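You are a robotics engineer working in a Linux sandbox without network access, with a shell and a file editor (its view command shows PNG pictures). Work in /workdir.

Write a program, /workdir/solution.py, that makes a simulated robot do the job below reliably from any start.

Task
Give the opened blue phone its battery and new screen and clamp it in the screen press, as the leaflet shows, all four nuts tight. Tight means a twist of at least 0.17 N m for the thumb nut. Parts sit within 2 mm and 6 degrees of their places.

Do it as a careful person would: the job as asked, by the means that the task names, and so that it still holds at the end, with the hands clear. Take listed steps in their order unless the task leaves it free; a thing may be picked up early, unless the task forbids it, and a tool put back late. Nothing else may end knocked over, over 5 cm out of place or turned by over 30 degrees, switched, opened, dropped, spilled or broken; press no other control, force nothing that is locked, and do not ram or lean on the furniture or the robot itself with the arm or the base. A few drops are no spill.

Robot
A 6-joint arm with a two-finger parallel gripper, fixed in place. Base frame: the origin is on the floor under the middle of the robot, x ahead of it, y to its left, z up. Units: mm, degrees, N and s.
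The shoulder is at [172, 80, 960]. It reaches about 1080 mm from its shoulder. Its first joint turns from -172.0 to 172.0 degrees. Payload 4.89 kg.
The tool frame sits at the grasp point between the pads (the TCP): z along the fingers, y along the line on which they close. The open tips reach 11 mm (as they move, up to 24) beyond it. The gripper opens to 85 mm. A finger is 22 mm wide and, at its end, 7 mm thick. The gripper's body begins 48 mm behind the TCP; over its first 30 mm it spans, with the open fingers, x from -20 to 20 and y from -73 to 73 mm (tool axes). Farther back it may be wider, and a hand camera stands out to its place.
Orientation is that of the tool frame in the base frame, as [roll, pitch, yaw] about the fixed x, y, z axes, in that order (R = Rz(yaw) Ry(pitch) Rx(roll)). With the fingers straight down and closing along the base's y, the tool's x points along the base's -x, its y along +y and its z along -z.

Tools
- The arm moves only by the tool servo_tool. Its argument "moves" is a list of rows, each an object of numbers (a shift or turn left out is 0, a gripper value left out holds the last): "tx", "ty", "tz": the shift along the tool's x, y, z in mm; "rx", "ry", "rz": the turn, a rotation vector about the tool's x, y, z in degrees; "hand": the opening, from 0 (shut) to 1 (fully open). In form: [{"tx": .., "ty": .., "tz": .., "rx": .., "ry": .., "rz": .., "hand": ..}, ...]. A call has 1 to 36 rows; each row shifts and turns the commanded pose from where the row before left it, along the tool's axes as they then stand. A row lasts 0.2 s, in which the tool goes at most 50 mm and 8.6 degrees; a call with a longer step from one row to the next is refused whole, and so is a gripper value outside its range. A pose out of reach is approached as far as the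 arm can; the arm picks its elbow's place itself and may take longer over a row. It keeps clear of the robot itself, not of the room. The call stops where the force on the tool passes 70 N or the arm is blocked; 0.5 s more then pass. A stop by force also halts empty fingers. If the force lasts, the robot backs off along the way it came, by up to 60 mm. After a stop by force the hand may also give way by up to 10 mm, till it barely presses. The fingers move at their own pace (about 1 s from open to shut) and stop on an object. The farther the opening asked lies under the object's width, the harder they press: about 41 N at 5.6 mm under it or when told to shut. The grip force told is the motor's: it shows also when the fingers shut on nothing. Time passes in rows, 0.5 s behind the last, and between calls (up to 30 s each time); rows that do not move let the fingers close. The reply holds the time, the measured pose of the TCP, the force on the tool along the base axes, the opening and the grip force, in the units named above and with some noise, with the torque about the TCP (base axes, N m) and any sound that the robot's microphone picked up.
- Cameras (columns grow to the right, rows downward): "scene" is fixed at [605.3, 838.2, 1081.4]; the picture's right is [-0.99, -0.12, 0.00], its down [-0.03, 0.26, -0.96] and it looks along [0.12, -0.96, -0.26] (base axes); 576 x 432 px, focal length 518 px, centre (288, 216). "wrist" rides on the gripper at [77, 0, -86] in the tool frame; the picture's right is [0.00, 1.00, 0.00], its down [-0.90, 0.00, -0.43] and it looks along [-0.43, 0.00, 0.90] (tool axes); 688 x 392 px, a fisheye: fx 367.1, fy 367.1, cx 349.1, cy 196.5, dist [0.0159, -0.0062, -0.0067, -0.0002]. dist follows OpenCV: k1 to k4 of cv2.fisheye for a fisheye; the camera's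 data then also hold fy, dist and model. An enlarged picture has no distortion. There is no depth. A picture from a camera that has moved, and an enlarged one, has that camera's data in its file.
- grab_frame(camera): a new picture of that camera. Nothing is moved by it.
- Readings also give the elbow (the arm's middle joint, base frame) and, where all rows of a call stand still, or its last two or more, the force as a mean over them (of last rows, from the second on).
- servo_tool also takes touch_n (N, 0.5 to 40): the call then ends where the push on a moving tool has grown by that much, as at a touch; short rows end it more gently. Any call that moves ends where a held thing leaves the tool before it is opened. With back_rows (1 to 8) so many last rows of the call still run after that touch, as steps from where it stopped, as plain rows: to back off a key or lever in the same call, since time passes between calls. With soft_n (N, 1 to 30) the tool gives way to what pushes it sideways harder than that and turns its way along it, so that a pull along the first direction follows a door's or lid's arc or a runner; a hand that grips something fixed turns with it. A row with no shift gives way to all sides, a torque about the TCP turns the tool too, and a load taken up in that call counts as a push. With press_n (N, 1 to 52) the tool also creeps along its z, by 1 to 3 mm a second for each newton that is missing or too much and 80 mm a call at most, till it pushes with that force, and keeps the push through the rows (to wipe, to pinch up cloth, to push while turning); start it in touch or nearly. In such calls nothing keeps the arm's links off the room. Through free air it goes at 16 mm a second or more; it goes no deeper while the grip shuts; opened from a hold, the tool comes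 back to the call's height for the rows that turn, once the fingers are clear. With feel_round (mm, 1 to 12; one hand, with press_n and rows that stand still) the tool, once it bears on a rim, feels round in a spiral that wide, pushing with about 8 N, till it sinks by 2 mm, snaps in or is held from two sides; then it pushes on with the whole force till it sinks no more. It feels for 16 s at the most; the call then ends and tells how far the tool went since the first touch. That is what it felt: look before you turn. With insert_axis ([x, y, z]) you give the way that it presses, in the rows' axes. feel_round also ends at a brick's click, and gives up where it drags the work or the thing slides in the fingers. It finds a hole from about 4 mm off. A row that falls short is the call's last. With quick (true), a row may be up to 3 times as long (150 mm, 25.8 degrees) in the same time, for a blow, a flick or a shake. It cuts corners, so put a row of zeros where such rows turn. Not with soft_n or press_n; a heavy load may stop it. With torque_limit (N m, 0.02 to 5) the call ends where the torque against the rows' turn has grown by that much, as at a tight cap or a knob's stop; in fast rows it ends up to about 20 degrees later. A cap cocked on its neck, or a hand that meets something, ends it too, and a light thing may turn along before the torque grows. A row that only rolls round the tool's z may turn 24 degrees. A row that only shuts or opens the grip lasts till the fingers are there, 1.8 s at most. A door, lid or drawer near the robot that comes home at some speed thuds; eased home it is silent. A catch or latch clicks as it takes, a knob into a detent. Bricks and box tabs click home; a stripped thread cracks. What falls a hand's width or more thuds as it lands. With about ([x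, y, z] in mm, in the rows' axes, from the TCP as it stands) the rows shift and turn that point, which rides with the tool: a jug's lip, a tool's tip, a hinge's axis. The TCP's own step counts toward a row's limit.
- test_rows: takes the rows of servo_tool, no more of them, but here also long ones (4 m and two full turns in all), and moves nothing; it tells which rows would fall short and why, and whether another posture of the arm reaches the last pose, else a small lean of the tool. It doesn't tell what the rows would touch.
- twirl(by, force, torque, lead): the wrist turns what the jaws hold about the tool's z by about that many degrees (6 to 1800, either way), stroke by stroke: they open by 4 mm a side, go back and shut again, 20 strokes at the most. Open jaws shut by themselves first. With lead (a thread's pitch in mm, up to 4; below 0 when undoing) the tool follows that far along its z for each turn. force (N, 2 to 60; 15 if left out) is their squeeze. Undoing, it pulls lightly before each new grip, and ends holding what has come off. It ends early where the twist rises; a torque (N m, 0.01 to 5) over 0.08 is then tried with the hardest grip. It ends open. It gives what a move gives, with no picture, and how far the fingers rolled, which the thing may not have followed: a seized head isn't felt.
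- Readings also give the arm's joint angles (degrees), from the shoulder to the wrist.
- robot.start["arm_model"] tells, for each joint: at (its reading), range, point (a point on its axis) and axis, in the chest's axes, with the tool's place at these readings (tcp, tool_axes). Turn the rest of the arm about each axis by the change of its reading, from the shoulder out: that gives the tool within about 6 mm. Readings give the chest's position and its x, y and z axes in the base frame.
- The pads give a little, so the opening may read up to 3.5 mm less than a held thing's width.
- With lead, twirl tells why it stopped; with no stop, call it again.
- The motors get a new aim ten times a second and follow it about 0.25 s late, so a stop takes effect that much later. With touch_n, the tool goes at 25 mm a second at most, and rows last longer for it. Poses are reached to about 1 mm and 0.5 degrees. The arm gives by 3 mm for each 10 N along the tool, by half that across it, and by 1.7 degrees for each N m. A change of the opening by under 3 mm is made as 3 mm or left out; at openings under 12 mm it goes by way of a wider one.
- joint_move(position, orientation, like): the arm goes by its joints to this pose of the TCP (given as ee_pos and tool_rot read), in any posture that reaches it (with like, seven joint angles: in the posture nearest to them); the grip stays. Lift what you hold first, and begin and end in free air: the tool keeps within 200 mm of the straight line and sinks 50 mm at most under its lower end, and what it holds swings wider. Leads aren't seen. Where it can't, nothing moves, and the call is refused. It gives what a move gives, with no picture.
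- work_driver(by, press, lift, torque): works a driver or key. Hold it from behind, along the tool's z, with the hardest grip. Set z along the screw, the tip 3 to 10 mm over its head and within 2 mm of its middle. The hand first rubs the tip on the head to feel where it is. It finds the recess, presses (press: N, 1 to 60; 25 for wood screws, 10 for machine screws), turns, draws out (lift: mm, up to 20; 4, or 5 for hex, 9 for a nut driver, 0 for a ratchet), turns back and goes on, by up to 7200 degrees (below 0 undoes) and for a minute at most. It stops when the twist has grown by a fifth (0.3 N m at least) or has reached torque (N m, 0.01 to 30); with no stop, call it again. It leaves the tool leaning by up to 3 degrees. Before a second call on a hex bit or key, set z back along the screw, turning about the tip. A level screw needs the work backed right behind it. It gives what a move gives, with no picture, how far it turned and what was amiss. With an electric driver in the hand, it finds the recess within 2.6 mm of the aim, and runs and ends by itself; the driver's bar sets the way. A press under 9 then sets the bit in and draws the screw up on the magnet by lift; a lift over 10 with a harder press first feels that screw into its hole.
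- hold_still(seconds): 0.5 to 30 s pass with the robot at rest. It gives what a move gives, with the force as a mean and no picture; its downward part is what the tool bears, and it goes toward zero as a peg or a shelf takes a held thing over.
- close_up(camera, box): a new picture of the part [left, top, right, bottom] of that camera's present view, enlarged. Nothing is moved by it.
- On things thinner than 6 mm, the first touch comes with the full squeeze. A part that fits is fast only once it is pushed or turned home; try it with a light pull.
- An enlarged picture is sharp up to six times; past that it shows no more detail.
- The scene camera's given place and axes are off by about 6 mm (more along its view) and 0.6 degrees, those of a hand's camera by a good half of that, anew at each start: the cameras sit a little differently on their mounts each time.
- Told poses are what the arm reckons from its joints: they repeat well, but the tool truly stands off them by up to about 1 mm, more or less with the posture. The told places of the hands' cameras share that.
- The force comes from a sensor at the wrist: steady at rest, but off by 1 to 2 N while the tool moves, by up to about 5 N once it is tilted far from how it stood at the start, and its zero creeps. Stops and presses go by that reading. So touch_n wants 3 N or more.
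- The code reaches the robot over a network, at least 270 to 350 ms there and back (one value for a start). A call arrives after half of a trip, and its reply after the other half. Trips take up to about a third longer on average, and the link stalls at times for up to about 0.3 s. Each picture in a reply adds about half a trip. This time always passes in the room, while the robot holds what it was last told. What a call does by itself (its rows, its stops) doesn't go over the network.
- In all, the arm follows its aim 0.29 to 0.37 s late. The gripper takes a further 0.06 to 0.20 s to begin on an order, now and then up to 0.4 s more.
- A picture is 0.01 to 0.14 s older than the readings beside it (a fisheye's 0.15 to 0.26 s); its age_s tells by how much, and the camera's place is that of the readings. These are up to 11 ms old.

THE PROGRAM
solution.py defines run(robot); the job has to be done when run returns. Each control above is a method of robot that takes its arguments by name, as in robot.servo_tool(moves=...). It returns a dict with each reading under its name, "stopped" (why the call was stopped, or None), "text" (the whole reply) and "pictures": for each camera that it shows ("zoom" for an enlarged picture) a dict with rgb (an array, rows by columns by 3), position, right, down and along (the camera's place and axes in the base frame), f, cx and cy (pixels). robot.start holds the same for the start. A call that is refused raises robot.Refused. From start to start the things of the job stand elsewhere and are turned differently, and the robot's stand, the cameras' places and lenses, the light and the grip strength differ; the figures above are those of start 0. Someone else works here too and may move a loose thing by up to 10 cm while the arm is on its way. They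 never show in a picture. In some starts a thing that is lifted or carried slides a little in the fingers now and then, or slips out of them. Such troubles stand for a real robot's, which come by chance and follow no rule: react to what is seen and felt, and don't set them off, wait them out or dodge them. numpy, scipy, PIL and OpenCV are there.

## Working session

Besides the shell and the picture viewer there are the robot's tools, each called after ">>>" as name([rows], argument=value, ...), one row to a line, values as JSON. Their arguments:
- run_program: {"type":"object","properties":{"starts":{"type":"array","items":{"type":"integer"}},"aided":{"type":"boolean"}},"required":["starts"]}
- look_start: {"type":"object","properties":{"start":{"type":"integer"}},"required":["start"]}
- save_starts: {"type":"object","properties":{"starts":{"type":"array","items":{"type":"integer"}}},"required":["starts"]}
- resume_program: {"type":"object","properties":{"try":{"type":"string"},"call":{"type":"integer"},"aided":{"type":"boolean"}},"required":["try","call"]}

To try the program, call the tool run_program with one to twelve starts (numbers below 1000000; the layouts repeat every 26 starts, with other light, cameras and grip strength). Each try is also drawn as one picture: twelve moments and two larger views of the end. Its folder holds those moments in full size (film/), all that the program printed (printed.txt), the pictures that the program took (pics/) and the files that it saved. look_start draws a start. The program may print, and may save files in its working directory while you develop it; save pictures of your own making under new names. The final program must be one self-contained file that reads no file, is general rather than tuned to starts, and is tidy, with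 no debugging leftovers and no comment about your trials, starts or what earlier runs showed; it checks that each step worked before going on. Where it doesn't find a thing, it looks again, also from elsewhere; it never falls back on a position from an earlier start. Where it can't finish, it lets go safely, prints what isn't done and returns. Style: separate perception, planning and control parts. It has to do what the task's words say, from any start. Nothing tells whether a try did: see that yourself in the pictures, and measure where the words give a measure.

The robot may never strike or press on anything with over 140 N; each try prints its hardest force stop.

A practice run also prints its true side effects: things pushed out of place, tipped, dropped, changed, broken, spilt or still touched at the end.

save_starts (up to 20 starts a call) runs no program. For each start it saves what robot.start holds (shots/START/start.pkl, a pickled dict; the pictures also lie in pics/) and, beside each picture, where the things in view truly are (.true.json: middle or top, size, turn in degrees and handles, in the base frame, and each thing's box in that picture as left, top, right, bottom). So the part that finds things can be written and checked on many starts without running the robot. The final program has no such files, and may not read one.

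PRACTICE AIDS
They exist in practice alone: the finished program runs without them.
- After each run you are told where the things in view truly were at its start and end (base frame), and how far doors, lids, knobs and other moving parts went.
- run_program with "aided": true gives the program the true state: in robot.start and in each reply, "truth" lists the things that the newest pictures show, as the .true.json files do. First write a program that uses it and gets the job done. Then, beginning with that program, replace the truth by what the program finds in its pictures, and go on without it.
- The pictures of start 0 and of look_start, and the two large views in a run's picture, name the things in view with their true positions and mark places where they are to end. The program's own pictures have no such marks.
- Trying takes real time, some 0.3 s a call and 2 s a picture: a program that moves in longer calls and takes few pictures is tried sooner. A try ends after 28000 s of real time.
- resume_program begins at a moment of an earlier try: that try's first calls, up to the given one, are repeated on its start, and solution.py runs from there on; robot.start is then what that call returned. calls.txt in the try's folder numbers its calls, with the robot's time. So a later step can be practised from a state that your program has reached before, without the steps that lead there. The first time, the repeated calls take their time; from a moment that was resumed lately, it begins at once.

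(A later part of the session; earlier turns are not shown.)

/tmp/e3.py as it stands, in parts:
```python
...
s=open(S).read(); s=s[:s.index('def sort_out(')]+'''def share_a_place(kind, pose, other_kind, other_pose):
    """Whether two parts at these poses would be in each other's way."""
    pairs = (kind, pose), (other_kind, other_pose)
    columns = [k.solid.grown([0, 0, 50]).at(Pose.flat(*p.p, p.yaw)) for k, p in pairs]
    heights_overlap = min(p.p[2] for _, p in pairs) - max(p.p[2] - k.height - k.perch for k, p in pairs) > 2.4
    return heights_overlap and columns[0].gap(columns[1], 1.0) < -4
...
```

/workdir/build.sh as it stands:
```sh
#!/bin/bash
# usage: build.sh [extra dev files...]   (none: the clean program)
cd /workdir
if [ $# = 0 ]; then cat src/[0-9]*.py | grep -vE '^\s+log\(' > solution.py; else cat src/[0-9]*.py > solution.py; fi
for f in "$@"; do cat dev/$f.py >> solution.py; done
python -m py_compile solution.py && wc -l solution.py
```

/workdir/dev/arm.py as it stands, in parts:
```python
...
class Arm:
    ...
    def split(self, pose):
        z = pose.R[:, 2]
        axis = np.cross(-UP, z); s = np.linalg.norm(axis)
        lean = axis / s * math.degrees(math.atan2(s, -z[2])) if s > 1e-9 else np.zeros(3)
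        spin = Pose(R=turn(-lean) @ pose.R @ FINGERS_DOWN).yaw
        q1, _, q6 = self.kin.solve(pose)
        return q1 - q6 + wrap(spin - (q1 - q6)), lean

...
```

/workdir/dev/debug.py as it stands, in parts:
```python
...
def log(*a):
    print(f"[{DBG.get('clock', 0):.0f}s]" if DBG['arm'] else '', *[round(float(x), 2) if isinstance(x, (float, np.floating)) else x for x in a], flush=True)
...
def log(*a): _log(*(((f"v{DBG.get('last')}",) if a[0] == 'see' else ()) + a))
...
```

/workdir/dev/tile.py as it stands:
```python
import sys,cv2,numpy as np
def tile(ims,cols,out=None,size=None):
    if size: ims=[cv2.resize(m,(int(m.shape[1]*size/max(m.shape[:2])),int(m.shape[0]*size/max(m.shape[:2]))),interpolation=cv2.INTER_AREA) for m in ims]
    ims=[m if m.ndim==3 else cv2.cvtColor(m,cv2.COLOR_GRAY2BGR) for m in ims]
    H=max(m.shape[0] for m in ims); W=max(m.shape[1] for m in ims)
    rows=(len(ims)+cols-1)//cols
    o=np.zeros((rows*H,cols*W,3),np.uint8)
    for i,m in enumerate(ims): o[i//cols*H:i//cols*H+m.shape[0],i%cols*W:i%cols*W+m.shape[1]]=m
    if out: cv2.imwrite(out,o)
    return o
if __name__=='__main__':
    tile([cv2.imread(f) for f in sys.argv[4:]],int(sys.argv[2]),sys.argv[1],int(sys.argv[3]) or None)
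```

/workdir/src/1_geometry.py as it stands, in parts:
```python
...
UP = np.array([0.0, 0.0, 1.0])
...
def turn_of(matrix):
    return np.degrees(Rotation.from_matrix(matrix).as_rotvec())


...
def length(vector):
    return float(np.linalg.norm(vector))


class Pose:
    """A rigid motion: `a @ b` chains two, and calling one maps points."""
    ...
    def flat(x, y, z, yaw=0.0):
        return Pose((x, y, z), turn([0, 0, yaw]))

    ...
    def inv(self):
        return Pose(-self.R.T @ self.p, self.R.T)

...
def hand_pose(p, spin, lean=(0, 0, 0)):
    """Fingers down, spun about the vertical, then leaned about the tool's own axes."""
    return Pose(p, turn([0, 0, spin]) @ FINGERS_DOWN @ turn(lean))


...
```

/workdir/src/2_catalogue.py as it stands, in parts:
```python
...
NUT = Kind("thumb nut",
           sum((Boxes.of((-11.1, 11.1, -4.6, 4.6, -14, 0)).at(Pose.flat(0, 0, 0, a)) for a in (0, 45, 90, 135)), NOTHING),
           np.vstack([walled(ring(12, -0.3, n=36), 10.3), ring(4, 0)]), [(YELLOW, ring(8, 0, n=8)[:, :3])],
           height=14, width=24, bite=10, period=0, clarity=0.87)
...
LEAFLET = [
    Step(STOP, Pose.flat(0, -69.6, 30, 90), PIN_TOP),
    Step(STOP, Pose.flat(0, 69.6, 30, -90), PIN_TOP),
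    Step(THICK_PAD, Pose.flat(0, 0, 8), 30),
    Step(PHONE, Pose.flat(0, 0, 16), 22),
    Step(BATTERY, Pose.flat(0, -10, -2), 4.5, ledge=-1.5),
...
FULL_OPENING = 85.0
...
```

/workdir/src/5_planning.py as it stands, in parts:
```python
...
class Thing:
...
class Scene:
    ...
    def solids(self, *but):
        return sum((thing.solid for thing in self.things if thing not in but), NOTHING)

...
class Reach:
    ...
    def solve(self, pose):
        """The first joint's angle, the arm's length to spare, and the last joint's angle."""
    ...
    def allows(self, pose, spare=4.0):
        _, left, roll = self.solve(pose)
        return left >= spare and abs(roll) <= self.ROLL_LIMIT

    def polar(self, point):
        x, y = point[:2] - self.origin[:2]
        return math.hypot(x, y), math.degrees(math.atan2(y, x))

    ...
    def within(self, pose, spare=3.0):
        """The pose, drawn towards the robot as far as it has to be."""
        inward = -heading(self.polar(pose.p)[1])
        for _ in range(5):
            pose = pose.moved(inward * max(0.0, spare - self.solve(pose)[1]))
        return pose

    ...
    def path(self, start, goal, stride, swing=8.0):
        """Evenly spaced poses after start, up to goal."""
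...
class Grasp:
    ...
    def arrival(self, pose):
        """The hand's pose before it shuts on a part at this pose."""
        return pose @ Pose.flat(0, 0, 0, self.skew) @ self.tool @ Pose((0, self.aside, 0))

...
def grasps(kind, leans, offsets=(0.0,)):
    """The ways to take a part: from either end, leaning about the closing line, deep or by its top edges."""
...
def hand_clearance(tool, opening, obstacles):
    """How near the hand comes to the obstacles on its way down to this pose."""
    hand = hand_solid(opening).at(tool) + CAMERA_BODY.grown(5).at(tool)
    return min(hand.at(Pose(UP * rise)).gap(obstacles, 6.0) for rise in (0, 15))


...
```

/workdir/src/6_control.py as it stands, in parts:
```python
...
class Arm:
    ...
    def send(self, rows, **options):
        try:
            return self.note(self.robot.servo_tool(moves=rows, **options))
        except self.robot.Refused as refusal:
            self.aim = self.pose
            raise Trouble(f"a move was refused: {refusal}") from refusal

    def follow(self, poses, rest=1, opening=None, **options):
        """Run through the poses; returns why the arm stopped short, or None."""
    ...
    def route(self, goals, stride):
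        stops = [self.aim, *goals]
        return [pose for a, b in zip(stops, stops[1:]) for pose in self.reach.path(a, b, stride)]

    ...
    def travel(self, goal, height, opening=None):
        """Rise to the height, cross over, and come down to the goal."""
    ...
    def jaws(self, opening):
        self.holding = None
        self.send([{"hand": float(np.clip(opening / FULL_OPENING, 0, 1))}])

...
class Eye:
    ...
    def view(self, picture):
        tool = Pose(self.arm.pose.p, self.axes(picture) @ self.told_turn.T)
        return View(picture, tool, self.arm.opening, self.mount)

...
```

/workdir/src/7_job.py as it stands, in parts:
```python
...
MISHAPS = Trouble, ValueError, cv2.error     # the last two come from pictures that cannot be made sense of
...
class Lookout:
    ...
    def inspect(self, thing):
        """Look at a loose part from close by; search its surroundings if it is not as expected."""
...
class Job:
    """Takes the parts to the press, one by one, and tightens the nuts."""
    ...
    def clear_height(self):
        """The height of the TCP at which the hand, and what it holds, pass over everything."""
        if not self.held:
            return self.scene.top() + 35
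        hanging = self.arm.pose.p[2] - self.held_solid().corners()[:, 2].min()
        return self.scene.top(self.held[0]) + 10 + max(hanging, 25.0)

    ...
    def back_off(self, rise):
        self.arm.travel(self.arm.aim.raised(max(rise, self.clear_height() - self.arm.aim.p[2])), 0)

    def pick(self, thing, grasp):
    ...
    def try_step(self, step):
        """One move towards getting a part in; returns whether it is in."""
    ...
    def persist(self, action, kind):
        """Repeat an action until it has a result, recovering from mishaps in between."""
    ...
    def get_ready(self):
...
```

View /workdir/start0/pics/000_scene.png

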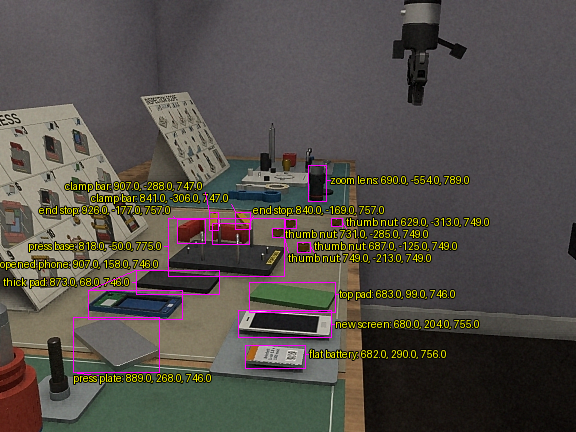

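```bash
cd /workdir && for r in 28 44 50 38; do echo == $r; grep -nE "TROUBLE|plan |placed|Stopped" runs/024_start$r/log.txt | cut -c1-170 | tail -28; ls runs/024_start$r/v*.pkl | tail -1; done
```

```text
== 28
10:[90s] plan fit end stop (-89.99999999999999, array([0., 0., 0.])) [0.   0.   8.19] 8 0
20:[122s] placed end stop <0.53 0.04 0.34 r -0.0 -0.3 yaw -0.08> 0.91
24:[128s] plan park end stop (0.0, array([ 0., 32., -0.])) [8.62 0.   1.54] 8 0 <911.88 -220.31 772.40 r 0.0 0.0 yaw 169.27>
31:[165s] plan fit end stop (89.99999999999999, array([0., 0., 0.])) [0.   0.   8.19] 8 0
41:[200s] placed end stop <0.31 -0.31 0.10 r 0.1 -0.2 yaw -0.00> 0.92
45:[206s] plan fit thick pad (-89.99999999999999, array([0., 0., 0.])) [ 0.   0.  13.2] 8 0
56:[238s] placed thick pad <0.07 -0.54 -0.43 r -0.4 0.2 yaw 0.26> 0.77
60:[243s] plan fit opened phone (89.99999999999999, array([0., 0., 0.])) [ 0.   0.  13.2] 8 0
71:[288s] placed opened phone <0.19 0.71 1.00 r -0.3 -0.2 yaw -0.11> 0.91
75:[293s] plan fit flat battery (89.99999999999999, array([0., 0., 0.])) [ 0.    0.   20.23] 8 0
79:[309s] TROUBLE Trouble('the part slipped out of the fingers')
86:[361s] plan fit flat battery (89.99999999999999, array([0., 0., 0.])) [ 0.    0.   20.23] 8 0
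90:[377s] TROUBLE Trouble('the fingers met something beside the flat battery')
96:[427s] plan fit flat battery (89.99999999999999, array([0., 0., 0.])) [ 0.    0.   20.23] 6 0
100:[438s] TROUBLE Trouble('the fingers met something beside the flat battery')
106:[488s] plan fit flat battery (89.99999999999999, array([0., 0., 0.])) [ 0.   15.   20.23] 4 0
110:[498s] TROUBLE Trouble('the fingers met something beside the flat battery')
117:[552s] plan fit flat battery (89.99999999999999, array([0., 0., 0.])) [ 0.    0.   20.23] 6 0
121:[568s] TROUBLE Trouble('the fingers met something beside the flat battery')
127:[621s] plan fit flat battery (89.99999999999999, array([0., 0., 0.])) [ 0.   15.   20.23] 6 0
131:[632s] TROUBLE Trouble('the fingers met something beside the flat battery')
137:[683s] plan fit flat battery (89.99999999999999, array([0., 0., 0.])) [ 0.    0.   20.23] 6 0
141:[694s] TROUBLE Trouble('the fingers met something beside the flat battery')
148:[749s] plan fit flat battery (89.99999999999999, array([0., 0., 0.])) [ 0.    0.   20.23] 8 0
152:[765s] TROUBLE Trouble('the fingers met something beside the flat battery')
153:Stopped because the fingers met something beside the flat battery. Not done: putting in the flat battery, putting in the new screen, putting in the top pad, putting i
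runs/024_start28/v095.pkl
== 44
70:[294s] placed opened phone <-0.32 0.30 0.86 r -0.3 -0.1 yaw -0.38> 0.93
74:[299s] plan fit flat battery (89.99999999999999, array([0., 0., 0.])) [ 0.    0.   20.23] 8 0
85:[336s] placed flat battery <-0.37 -0.17 0.70 r -0.0 0.0 yaw -0.14> 0.98
89:[340s] plan fit new screen (89.99999999999999, array([0., 0., 0.])) [ 0.    0.   17.96] 8 0
100:[369s] placed new screen <-0.18 0.36 -0.29 r 0.2 0.0 yaw -0.16> 0.91
104:[374s] plan fit top pad (-89.99999999999999, array([0., 0., 0.])) [ 0.   0.  13.2] 8 0
114:[405s] placed top pad <0.02 -0.36 0.49 r -0.3 0.0 yaw 0.07> 0.98
119:[414s] plan park press plate (-89.99999999999999, array([ 0., -8.,  0.])) [-0.    2.67 13.62] 8 0 <933.35 108.77 749.80 r 0.0 0.0 yaw 119.31>
126:[440s] TROUBLE Trouble('the part slipped out of the fingers')
130:[475s] plan fit press plate (-89.99999999999999, array([0., 0., 0.])) [ 0.   0.  13.2] 8 0
140:[505s] placed press plate <-0.32 -0.16 0.69 r -0.7 0.0 yaw -0.09> 0.98
144:[510s] plan fit clamp bar (-89.99999999999999, array([0., 0., 0.])) [ 0.    0.   16.19] 8 0
148:[527s] TROUBLE Trouble('the part slipped out of the fingers')
155:[572s] plan fit clamp bar (-89.99999999999999, array([0., 0., 0.])) [ 0.    0.   16.19] 8 0
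157:[590s] TROUBLE Trouble('the clamp bar is not between the fingers')
163:[634s] plan fit clamp bar (-89.99999999999999, array([0., 0., 0.])) [ 0.    0.   16.19] 8 0
165:[642s] TROUBLE Trouble('the clamp bar is no longer under the hand')
171:[685s] plan fit clamp bar (-89.99999999999999, array([0., 0., 0.])) [ 0.    0.   16.19] 8 0
173:[693s] TROUBLE Trouble('the clamp bar is no longer under the hand')
180:[739s] plan fit clamp bar (-89.99999999999999, array([0., 0., 0.])) [ 0.    0.   16.19] 8 0
182:[757s] TROUBLE Trouble('the clamp bar is not between the fingers')
189:[803s] plan fit clamp bar (-89.99999999999999, array([0., 0., 0.])) [ 0.    0.   16.19] 8 0
191:[816s] TROUBLE Trouble('the clamp bar is no longer under the hand')
197:[859s] plan fit clamp bar (-89.99999999999999, array([0., 0., 0.])) [ 0.    0.   16.19] 8 0
199:[874s] TROUBLE Trouble('the clamp bar is not between the fingers')
206:[920s] plan fit clamp bar (-89.99999999999999, array([0., 0., 0.])) [ 0.    0.   16.19] 8 0
208:[938s] TROUBLE Trouble('the clamp bar is not between the fingers')
209:Stopped because the clamp bar is not between the fingers. Not done: putting in the clamp bar, putting in the clamp bar, putting in the thumb nut, putting in the thumb
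runs/024_start44/v127.pkl
== 50
10:[92s] plan fit end stop (-89.99999999999999, array([0., 0., 0.])) [0.   0.   8.19] 8 0
20:[125s] placed end stop <-0.12 0.04 0.17 r 0.0 -0.2 yaw 0.15> 0.9
24:[131s] plan park end stop (89.99999999999999, array([ 0., -8.,  0.])) [-0.   -3.37  8.57] 8 0 <885.21 -305.66 771.90 r 0.0 0.0 yaw -82.99>
31:[159s] plan fit end stop (89.99999999999999, array([0., 0., 0.])) [0.   0.   8.19] 8 0
41:[191s] placed end stop <-0.17 0.18 0.21 r -0.0 -0.2 yaw -0.14> 0.93
45:[196s] plan park thick pad (-89.99999999999999, array([ 0., 16., -0.])) [ 0.   -5.29 14.16] 4 0 <627.00 -250.82 749.90 r 0.0 0.0 yaw 71.55>
52:[226s] plan fit thick pad (-89.99999999999999, array([0., 0., 0.])) [ 0.   0.  13.2] 8 0
62:[257s] placed thick pad <0.44 -0.66 -0.35 r -0.5 -0.0 yaw 0.13> 0.82
66:[261s] plan fit opened phone (-89.99999999999999, array([0., 0., 0.])) [ 0.   0.  13.2] 8 0
70:[279s] TROUBLE Trouble('the part slipped out of the fingers')
80:[398s] TROUBLE Trouble('the opened phone is not where it was')
90:[522s] TROUBLE Trouble('the opened phone is not where it was')
97:[619s] TROUBLE Trouble('no opened phone was found')
107:[762s] TROUBLE Trouble('the opened phone is not where it was')
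117:[888s] TROUBLE Trouble('the opened phone is not where it was')
124:[980s] TROUBLE Trouble('no opened phone was found')
131:[1089s] TROUBLE Trouble('no opened phone was found')
132:Stopped because no opened phone was found. Not done: putting in the opened phone, putting in the flat battery, putting in the new screen, putting in the top pad, putt
runs/024_start50/v133.pkl
== 38
164:[643s] placed new screen <0.40 0.27 2.07 r -2.1 -0.1 yaw -0.21> 0.94
169:[646s] placed new screen <0.42 0.10 1.67 r -2.0 -0.1 yaw -0.20> 0.98
170:[646s] plan fit new screen (89.99999999999999, array([0., 0., 0.])) [ 0.    0.   17.96] 8 0
174:[660s] TROUBLE Trouble('the part slipped out of the fingers')
182:[709s] placed new screen <1.07 -0.37 1.80 r -2.2 -0.1 yaw 0.23> 0.98
183:[709s] plan fit new screen (89.99999999999999, array([0., 0., 0.])) [ 0.    0.   17.96] 8 0
194:[760s] placed new screen <-0.76 -0.19 2.06 r -2.2 0.0 yaw -0.29> 0.96
199:[763s] placed new screen <-0.72 -0.32 1.85 r -2.1 0.2 yaw -0.27> 0.97
200:[763s] plan fit new screen (89.99999999999999, array([0., 0., 0.])) [ 0.    0.   17.96] 8 0
211:[797s] placed new screen <-0.53 0.27 1.92 r -2.0 0.1 yaw 0.02> 0.94
216:[800s] placed new screen <-0.48 0.09 1.58 r -2.0 0.0 yaw 0.04> 0.98
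220:[804s] plan fit top pad (-89.99999999999999, array([0., 0., 0.])) [ 0.   0.  13.2] 8 0
252:[887s] TROUBLE Trouble('the top pad does not go home')
258:[932s] plan fit top pad (-89.99999999999999, array([0., 0., 0.])) [ 0.   0.  13.2] 8 0
292:[1013s] TROUBLE Trouble('the top pad does not go home')
298:[1060s] plan fit top pad (-89.99999999999999, array([0., 0., 0.])) [ 0.   0.  13.2] 8 0
331:[1143s] TROUBLE Trouble('the top pad does not go home')
337:[1189s] plan fit top pad (-89.99999999999999, array([0., 0., 0.])) [ 0.   0.  13.2] 8 0
368:[1266s] TROUBLE Trouble('the top pad does not go home')
374:[1312s] plan fit top pad (-89.99999999999999, array([0., 0., 0.])) [ 0.   0.  13.2] 8 0
408:[1411s] TROUBLE Trouble('the top pad does not go home')
414:[1457s] plan fit top pad (-89.99999999999999, array([0., 0., 0.])) [ 0.   0.  13.2] 8 0
447:[1554s] TROUBLE Trouble('the top pad does not go home')
453:[1599s] plan fit top pad (-89.99999999999999, array([0., 0., 0.])) [ 0.   0.  13.2] 8 0
486:[1697s] TROUBLE Trouble('the top pad does not go home')
492:[1741s] plan fit top pad (-89.99999999999999, array([0., 0., 0.])) [ 0.   0.  13.2] 8 0
496:[1755s] TROUBLE Trouble('the part slipped out of the fingers')
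497:Stopped because the part slipped out of the fingers. Not done: putting in the top pad, putting in the press plate, putting in the clamp bar, putting in the clamp bar,
runs/024_start38/v208.pkl
```

```bash
cd /workdir && cat > /tmp/t.py <<'E'
import sys,cv2,pickle; sys.path.insert(0,'/workdir/dev')
from tile import tile
def get(r,n): return cv2.imdecode(pickle.load(open(f'/workdir/runs/024_start{r}/v{n:03d}.pkl','rb'))['jpg'],1)
tile([get(28,94),get(28,95),get(44,126),get(44,127),get(50,46),get(50,47)],3,'/tmp/a.png',520)
E
python /tmp/t.py; grep -n "see opened phone" runs/024_start50/log.txt | cut -c1-120
```

```text
64:[261s] v33 see opened phone <873.59 0.11 750.17 r 0.0 0.0 yaw 87.67> 0.89 <-0.94 0.05 0.27 r 0.0 0.0 yaw 0.18>
67:[268s] v34 see opened phone <873.63 -0.05 750.38 r 0.0 0.0 yaw 87.64> 0.92 <-0.16 -0.05 0.22 r 0.0 0.0 yaw -0.03>
77:[396s] v48 see opened phone <854.42 -175.23 797.98 r 18.0 14.1 yaw -72.36> 0.42 <2.37 -0.42 -0.03 r -0.0 -0.0 yaw 1.1
87:[519s] v63 see opened phone <862.31 -169.32 782.55 r -10.8 -9.9 yaw -77.44> 0.34 <-0.69 6.98 -0.08 r -0.0 -0.0 yaw -0
104:[759s] v91 see opened phone <850.02 -175.69 810.80 r 10.5 14.0 yaw -74.13> 0.37 <6.24 0.33 -0.03 r -0.0 -0.0 yaw 2.8
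114:[884s] v106 see opened phone <863.70 -175.11 766.30 r 0.0 0.0 yaw -74.45> 0.39 <0.05 2.82 -0.00 r 0.0 0.0 yaw 2.74>
```

View /tmp/a.png

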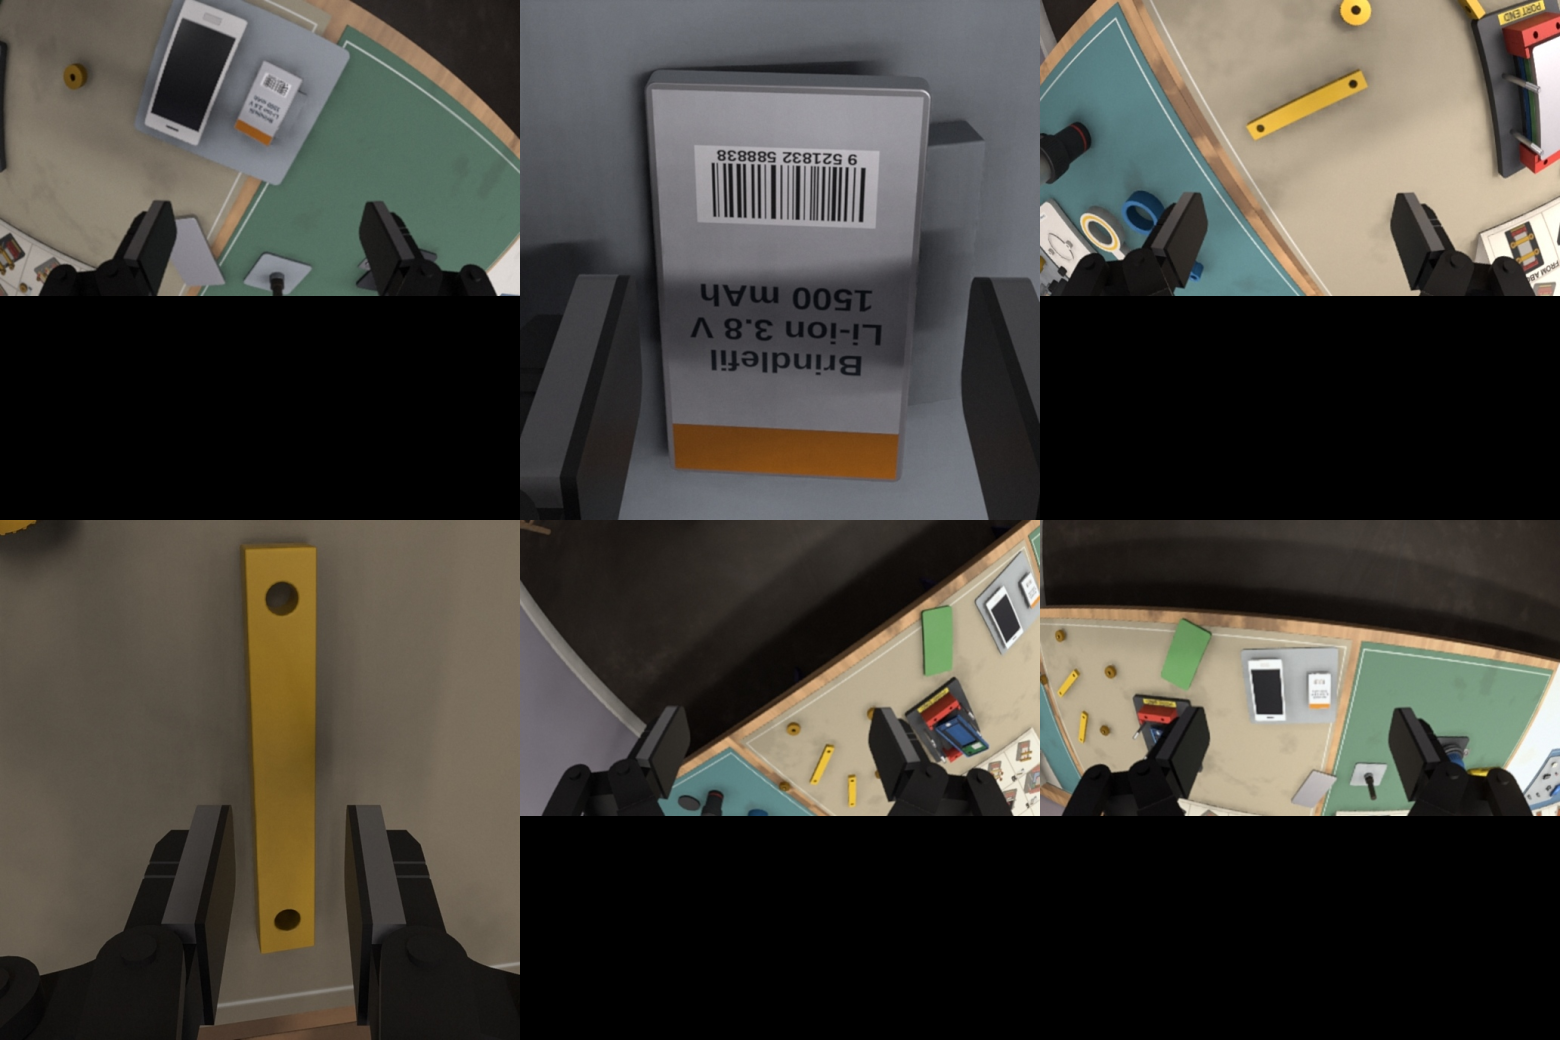

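```bash
cd /workdir && for d in runs/02[34]_start* runs/018_start*; do python - "$d" <<'E'
import sys,re
L=[l for l in open(sys.argv[1]+'/log.txt').read().split('\n') if 'force on the tool' not in l]
for i,l in enumerate(L):
    if 'slipped out' in l and 'TROUBLE' in l:
        plan=[x for x in L[:i] if ' plan ' in x][-1]; g=[x for x in L[:i] if 'gripped' in x][-1]
        nxt=[x for x in L[i+1:] if ' see ' in x and 'base' not in x][:1]
        print(sys.argv[1][5:], re.sub(r'\(.*','',plan), g.split()[0], l.split()[0], nxt[0][:85] if nxt else '')
E
done; grep -n -i -m3 "left\|slip" runs/024_start44/log.txt | cut -c1-250; python - <<'E'
import json,glob
f=sorted(glob.glob('/workdir/shots/*/pics/*wrist*.true.json'))[0]
print(json.dumps(json.load(open(f)))[:1200])
E
```

```text
024_start28 [293s] plan fit flat battery  [308s] [309s] [358s] v43 see flat battery <645.23 274.35 749.20 r 12.8 9.8 yaw -90.25> 0.62 <-1.14 
024_start33 [410s] plan fit new screen  [421s] [425s] [473s] v56 see new screen <596.16 -470.72 753.81 r -13.5 -1.0 yaw -115.71> 0.97 <-0.1
024_start33 [655s] plan fit clamp bar  [669s] [671s] [706s] v86 see clamp bar <294.95 -543.54 752.29 r 0.0 0.0 yaw 126.83> 0.95 <0.04 -0.4
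024_start33 [1069s] plan fit thumb nut  [1081s] [1083s] [1114s] v113 see thumb nut <542.38 -709.64 756.30 r 0.0 0.0 yaw 0.00> 0.89 <0.60 -0.2
024_start38 [240s] plan fit opened phone  [252s] [254s] [297s] v37 see opened phone <923.25 67.05 750.75 r 0.0 0.0 yaw -85.39> 0.92 <-0.01 0.
024_start38 [330s] plan fit flat battery  [344s] [346s] [395s] v50 see flat battery <821.70 77.09 742.93 r -1.0 3.1 yaw -112.11> 0.85 <1.17 2
024_start38 [646s] plan fit new screen  [659s] [660s] [709s] v93 see new screen <877.11 -118.33 776.42 r -1.7 3.7 yaw -92.81> 0.9 <-0.35 0.
024_start38 [1741s] plan fit top pad  [1753s] [1755s] 
024_start44 [414s] plan park press plate  [433s] [440s] [475s] v61 see press plate <932.75 108.25 749.55 r 0.0 0.0 yaw 119.07> 0.96 <-0.44 -0
024_start44 [510s] plan fit clamp bar  [524s] [527s] [568s] v74 see clamp bar <818.25 -340.25 769.69 r 1.4 -16.4 yaw 1.93> 0.71 <1.15 -7.4
024_start48 [510s] plan fit top pad  [522s] [525s] [568s] v68 see top pad <779.56 -29.63 760.46 r -11.8 14.0 yaw 99.68> 0.89 <-0.22 -1.2
024_start50 [261s] plan fit opened phone  [274s] [279s] [396s] v48 see opened phone <854.42 -175.23 797.98 r 18.0 14.1 yaw -72.36> 0.42 <2.37
018_start11 [202s] plan fit thick pad  [213s] [219s] [244s] v25 see thick pad <841.52 -201.95 764.54 r -0.0 -0.0 yaw -90.49> 0.65 <-0.05 3
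018_start11 [269s] plan fit thick pad  [281s] [317s] [338s] v31 see thick pad <750.77 -289.97 787.62 r 0.0 0.0 yaw -84.82> 0.27 <-0.05 -1.
018_start2 [473s] plan park clamp bar  [484s] [486s] [511s] v60 see clamp bar <928.63 -327.27 758.37 r 0.0 0.0 yaw 68.39> 0.44 <-2.97 1.40
125:[440s]   ! stopped in row 7: the held thing left the tool; the commanded pose is now the measured one
126:[440s] TROUBLE Trouble('the part slipped out of the fingers')
147:[527s]   ! stopped in row 11: the held thing left the tool; the commanded pose is now the measured one
{"time_s": 0.0, "things": [{"name": "press base", "centre": [818.0, -50.0, 775.0], "size": [124.0, 184.0, 67.0], "yaw": -95.0, "tilt": 0, "foot_top_z": [742.0, 809.0], "box": [485, 289, 592, 382]}, {"name": "end stop", "centre": [840.0, -169.0, 757.0], "size": [70.0, 25.0, 30.0], "yaw": 169.0, "tilt": 0, "foot_top_z": [742.0, 772.0], "box": [448, 338, 487, 385]}, {"name": "end stop", "centre": [926.0, -177.0, 757.0], "size": [70.0, 25.0, 30.0], "yaw": -101.0, "tilt": 0, "foot_top_z": [742.0, 772.0], "box": [427, 377, 476, 408]}, {"name": "thick pad", "centre": [873.0, 68.0, 746.0], "size": [58.0, 122.0, 8.0], "yaw": 86.0, "tilt": 0, "foot_top_z": [742.0, 750.0], "box": [574, 324, 609, 357]}, {"name": "top pad", "centre": [683.0, 99.0, 746.0], "size": [58.0, 122.0, 8.0], "yaw": -101.0, "tilt": 0, "foot_top_z": [742.0, 750.0], "box": [605, 227, 665, 301]}, {"name": "opened phone", "centre": [907.0, 158.0, 746.0], "size": [58.0, 122.0, 8.0], "yaw": -94.0, "tilt": 0, "foot_top_z": [742.0, 750.0], "box": [600, 329, 636, 357]}, {"name": "flat battery", "centre": [682.0, 290.0, 756.0], "size": [36.0, 66.0, 4.0], "yaw": -91.0, "tilt": 0, "foot_top_z": [754.0, 758.0], "box": [691, 241, 715,
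```

```bash
cd /workdir && cat > dev/drops.py <<'E'
import random
def drop_run(self):
    rnd = random.Random(int(sum(self.arm.robot.start['pictures']['wrist']['rgb'].ravel()[::97].astype(int))))
    self.get_ready()
    k = rnd.choice([0, 0, 1, 2, 3, 4, 4, 5, 6, 7, 8, 10]); log('assemble', k)
    arm, scene, reach = self.arm, self.scene, self.reach
    for step in LEAFLET[:k]:
        try: self.persist(lambda: self.try_step(step), step.kind)
        except MISHAPS: break
    todo = [t for t in scene.things if not t.fitted]; rnd.shuffle(todo)
    for n, thing in enumerate(todo):
        try:
            step = rnd.choice([s for s in LEAFLET if s.kind is thing.kind])
            self.lookout.inspect(thing)
            seat = scene.base.pose @ step.seat
            opts = [g for g in grasps(thing.kind, (0, 8, -8, 16, -16)) if reach.allows(g.arrival(thing.pose), 6) and hand_clearance(g.arrival(thing.pose), g.opening, scene.solids(thing)) > 1]
            if not opts: continue
            g = min(opts, key=lambda g: g.cost + abs(reach.solve(g.arrival(thing.pose))[2]) / 60)
            self.pick(thing, g)
            h = self.clear_height(); goal = seat @ g.tool
            if abs(reach.solve(goal)[2]) > 170: goal = seat @ Pose.flat(0, 0, 0, 180) @ g.tool
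            poses = arm.route([reach.within(Pose(np.r_[p.p[:2], h], p.R)) for p in (arm.aim, goal)], 30.0)
            d = np.array([length((p.p - scene.base.pose.p)[:2]) for p in poses])
            lim = rnd.choice([170, 140, 110, 80])
            near = [i for i in range(3, len(poses)) if d[i] < lim] or [len(poses) - 1]
            i = rnd.choice(near[:4])
            poses = (poses + poses[-1:] * 2)[:i + 2]
            if len(poses) > 30: arm.follow(poses[:-10], rest=0); poses = poses[-10:]
            rows = []
            for pose in poses:
                s, arm.aim = arm.aim.inv() @ pose, pose
                rows.append(dict(zip(("tx", "ty", "tz", "rx", "ry", "rz"), map(float, [*s.p, *turn_of(s.R)]))))
            rows[-3]['hand'] = min(1, (g.width + 6) / 85)
            arm.holding = None; self.held = None
            arm.send(rows)
            spot = poses[-2].p
            _, az = reach.polar(spot); views = []; truth = []
            for spin in (-110, 0, 110):
                arm.travel(hand_pose(np.r_[spot[:2], scene.mat + 160], az + spin), scene.mat + 160, FULL_OPENING)
                r = arm.robot.close_up(camera='wrist', box=[153, 0, 545, 392]); v = self.eye.view(r['pictures']['zoom']); truth += r.get('truth', [])
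                views.append(dict(jpg=cv2.imencode('.jpg', v.rgb[:, :, ::-1], [1, 97])[1], f=v.f, cx=v.centre[0], cy=v.centre[1], dist=v.dist, tool=(v.tool.p, v.tool.R), mount=(v.mount.p, v.mount.R), opening=v.opening))
            pickle.dump(dict(views=views, truth=truth, kind=thing.kind.name, spot=spot, mat=scene.mat, things=[(t.kind.name, t.pose.p, t.pose.R, t.fitted) for t in scene.things if t is not thing]), open(f'drop{n:02d}.pkl', 'wb'))
            c = sorted([t for t in truth if t['name'] == thing.kind.name], key=lambda t: length(np.array(t['centre'][:2]) - spot[:2]))
            log('DROP', n, thing.kind.name, spot, c and {k: c[0][k] for k in ('centre', 'yaw', 'tilt', 'foot_top_z')})
            scene.things.remove(thing)
            scene.things.append(Thing(NUT, Pose(scene.base.pose.p + UP * 62)))  if n == 0 else None
        except MISHAPS as e:
            log('TROUBLE', repr(e))
            self.held = None; arm.jaws(85)
            with suppress(*MISHAPS): self.back_off(0)
Job.run = drop_run
E
./build.sh debug drops
```

```text
1698 solution.py
```

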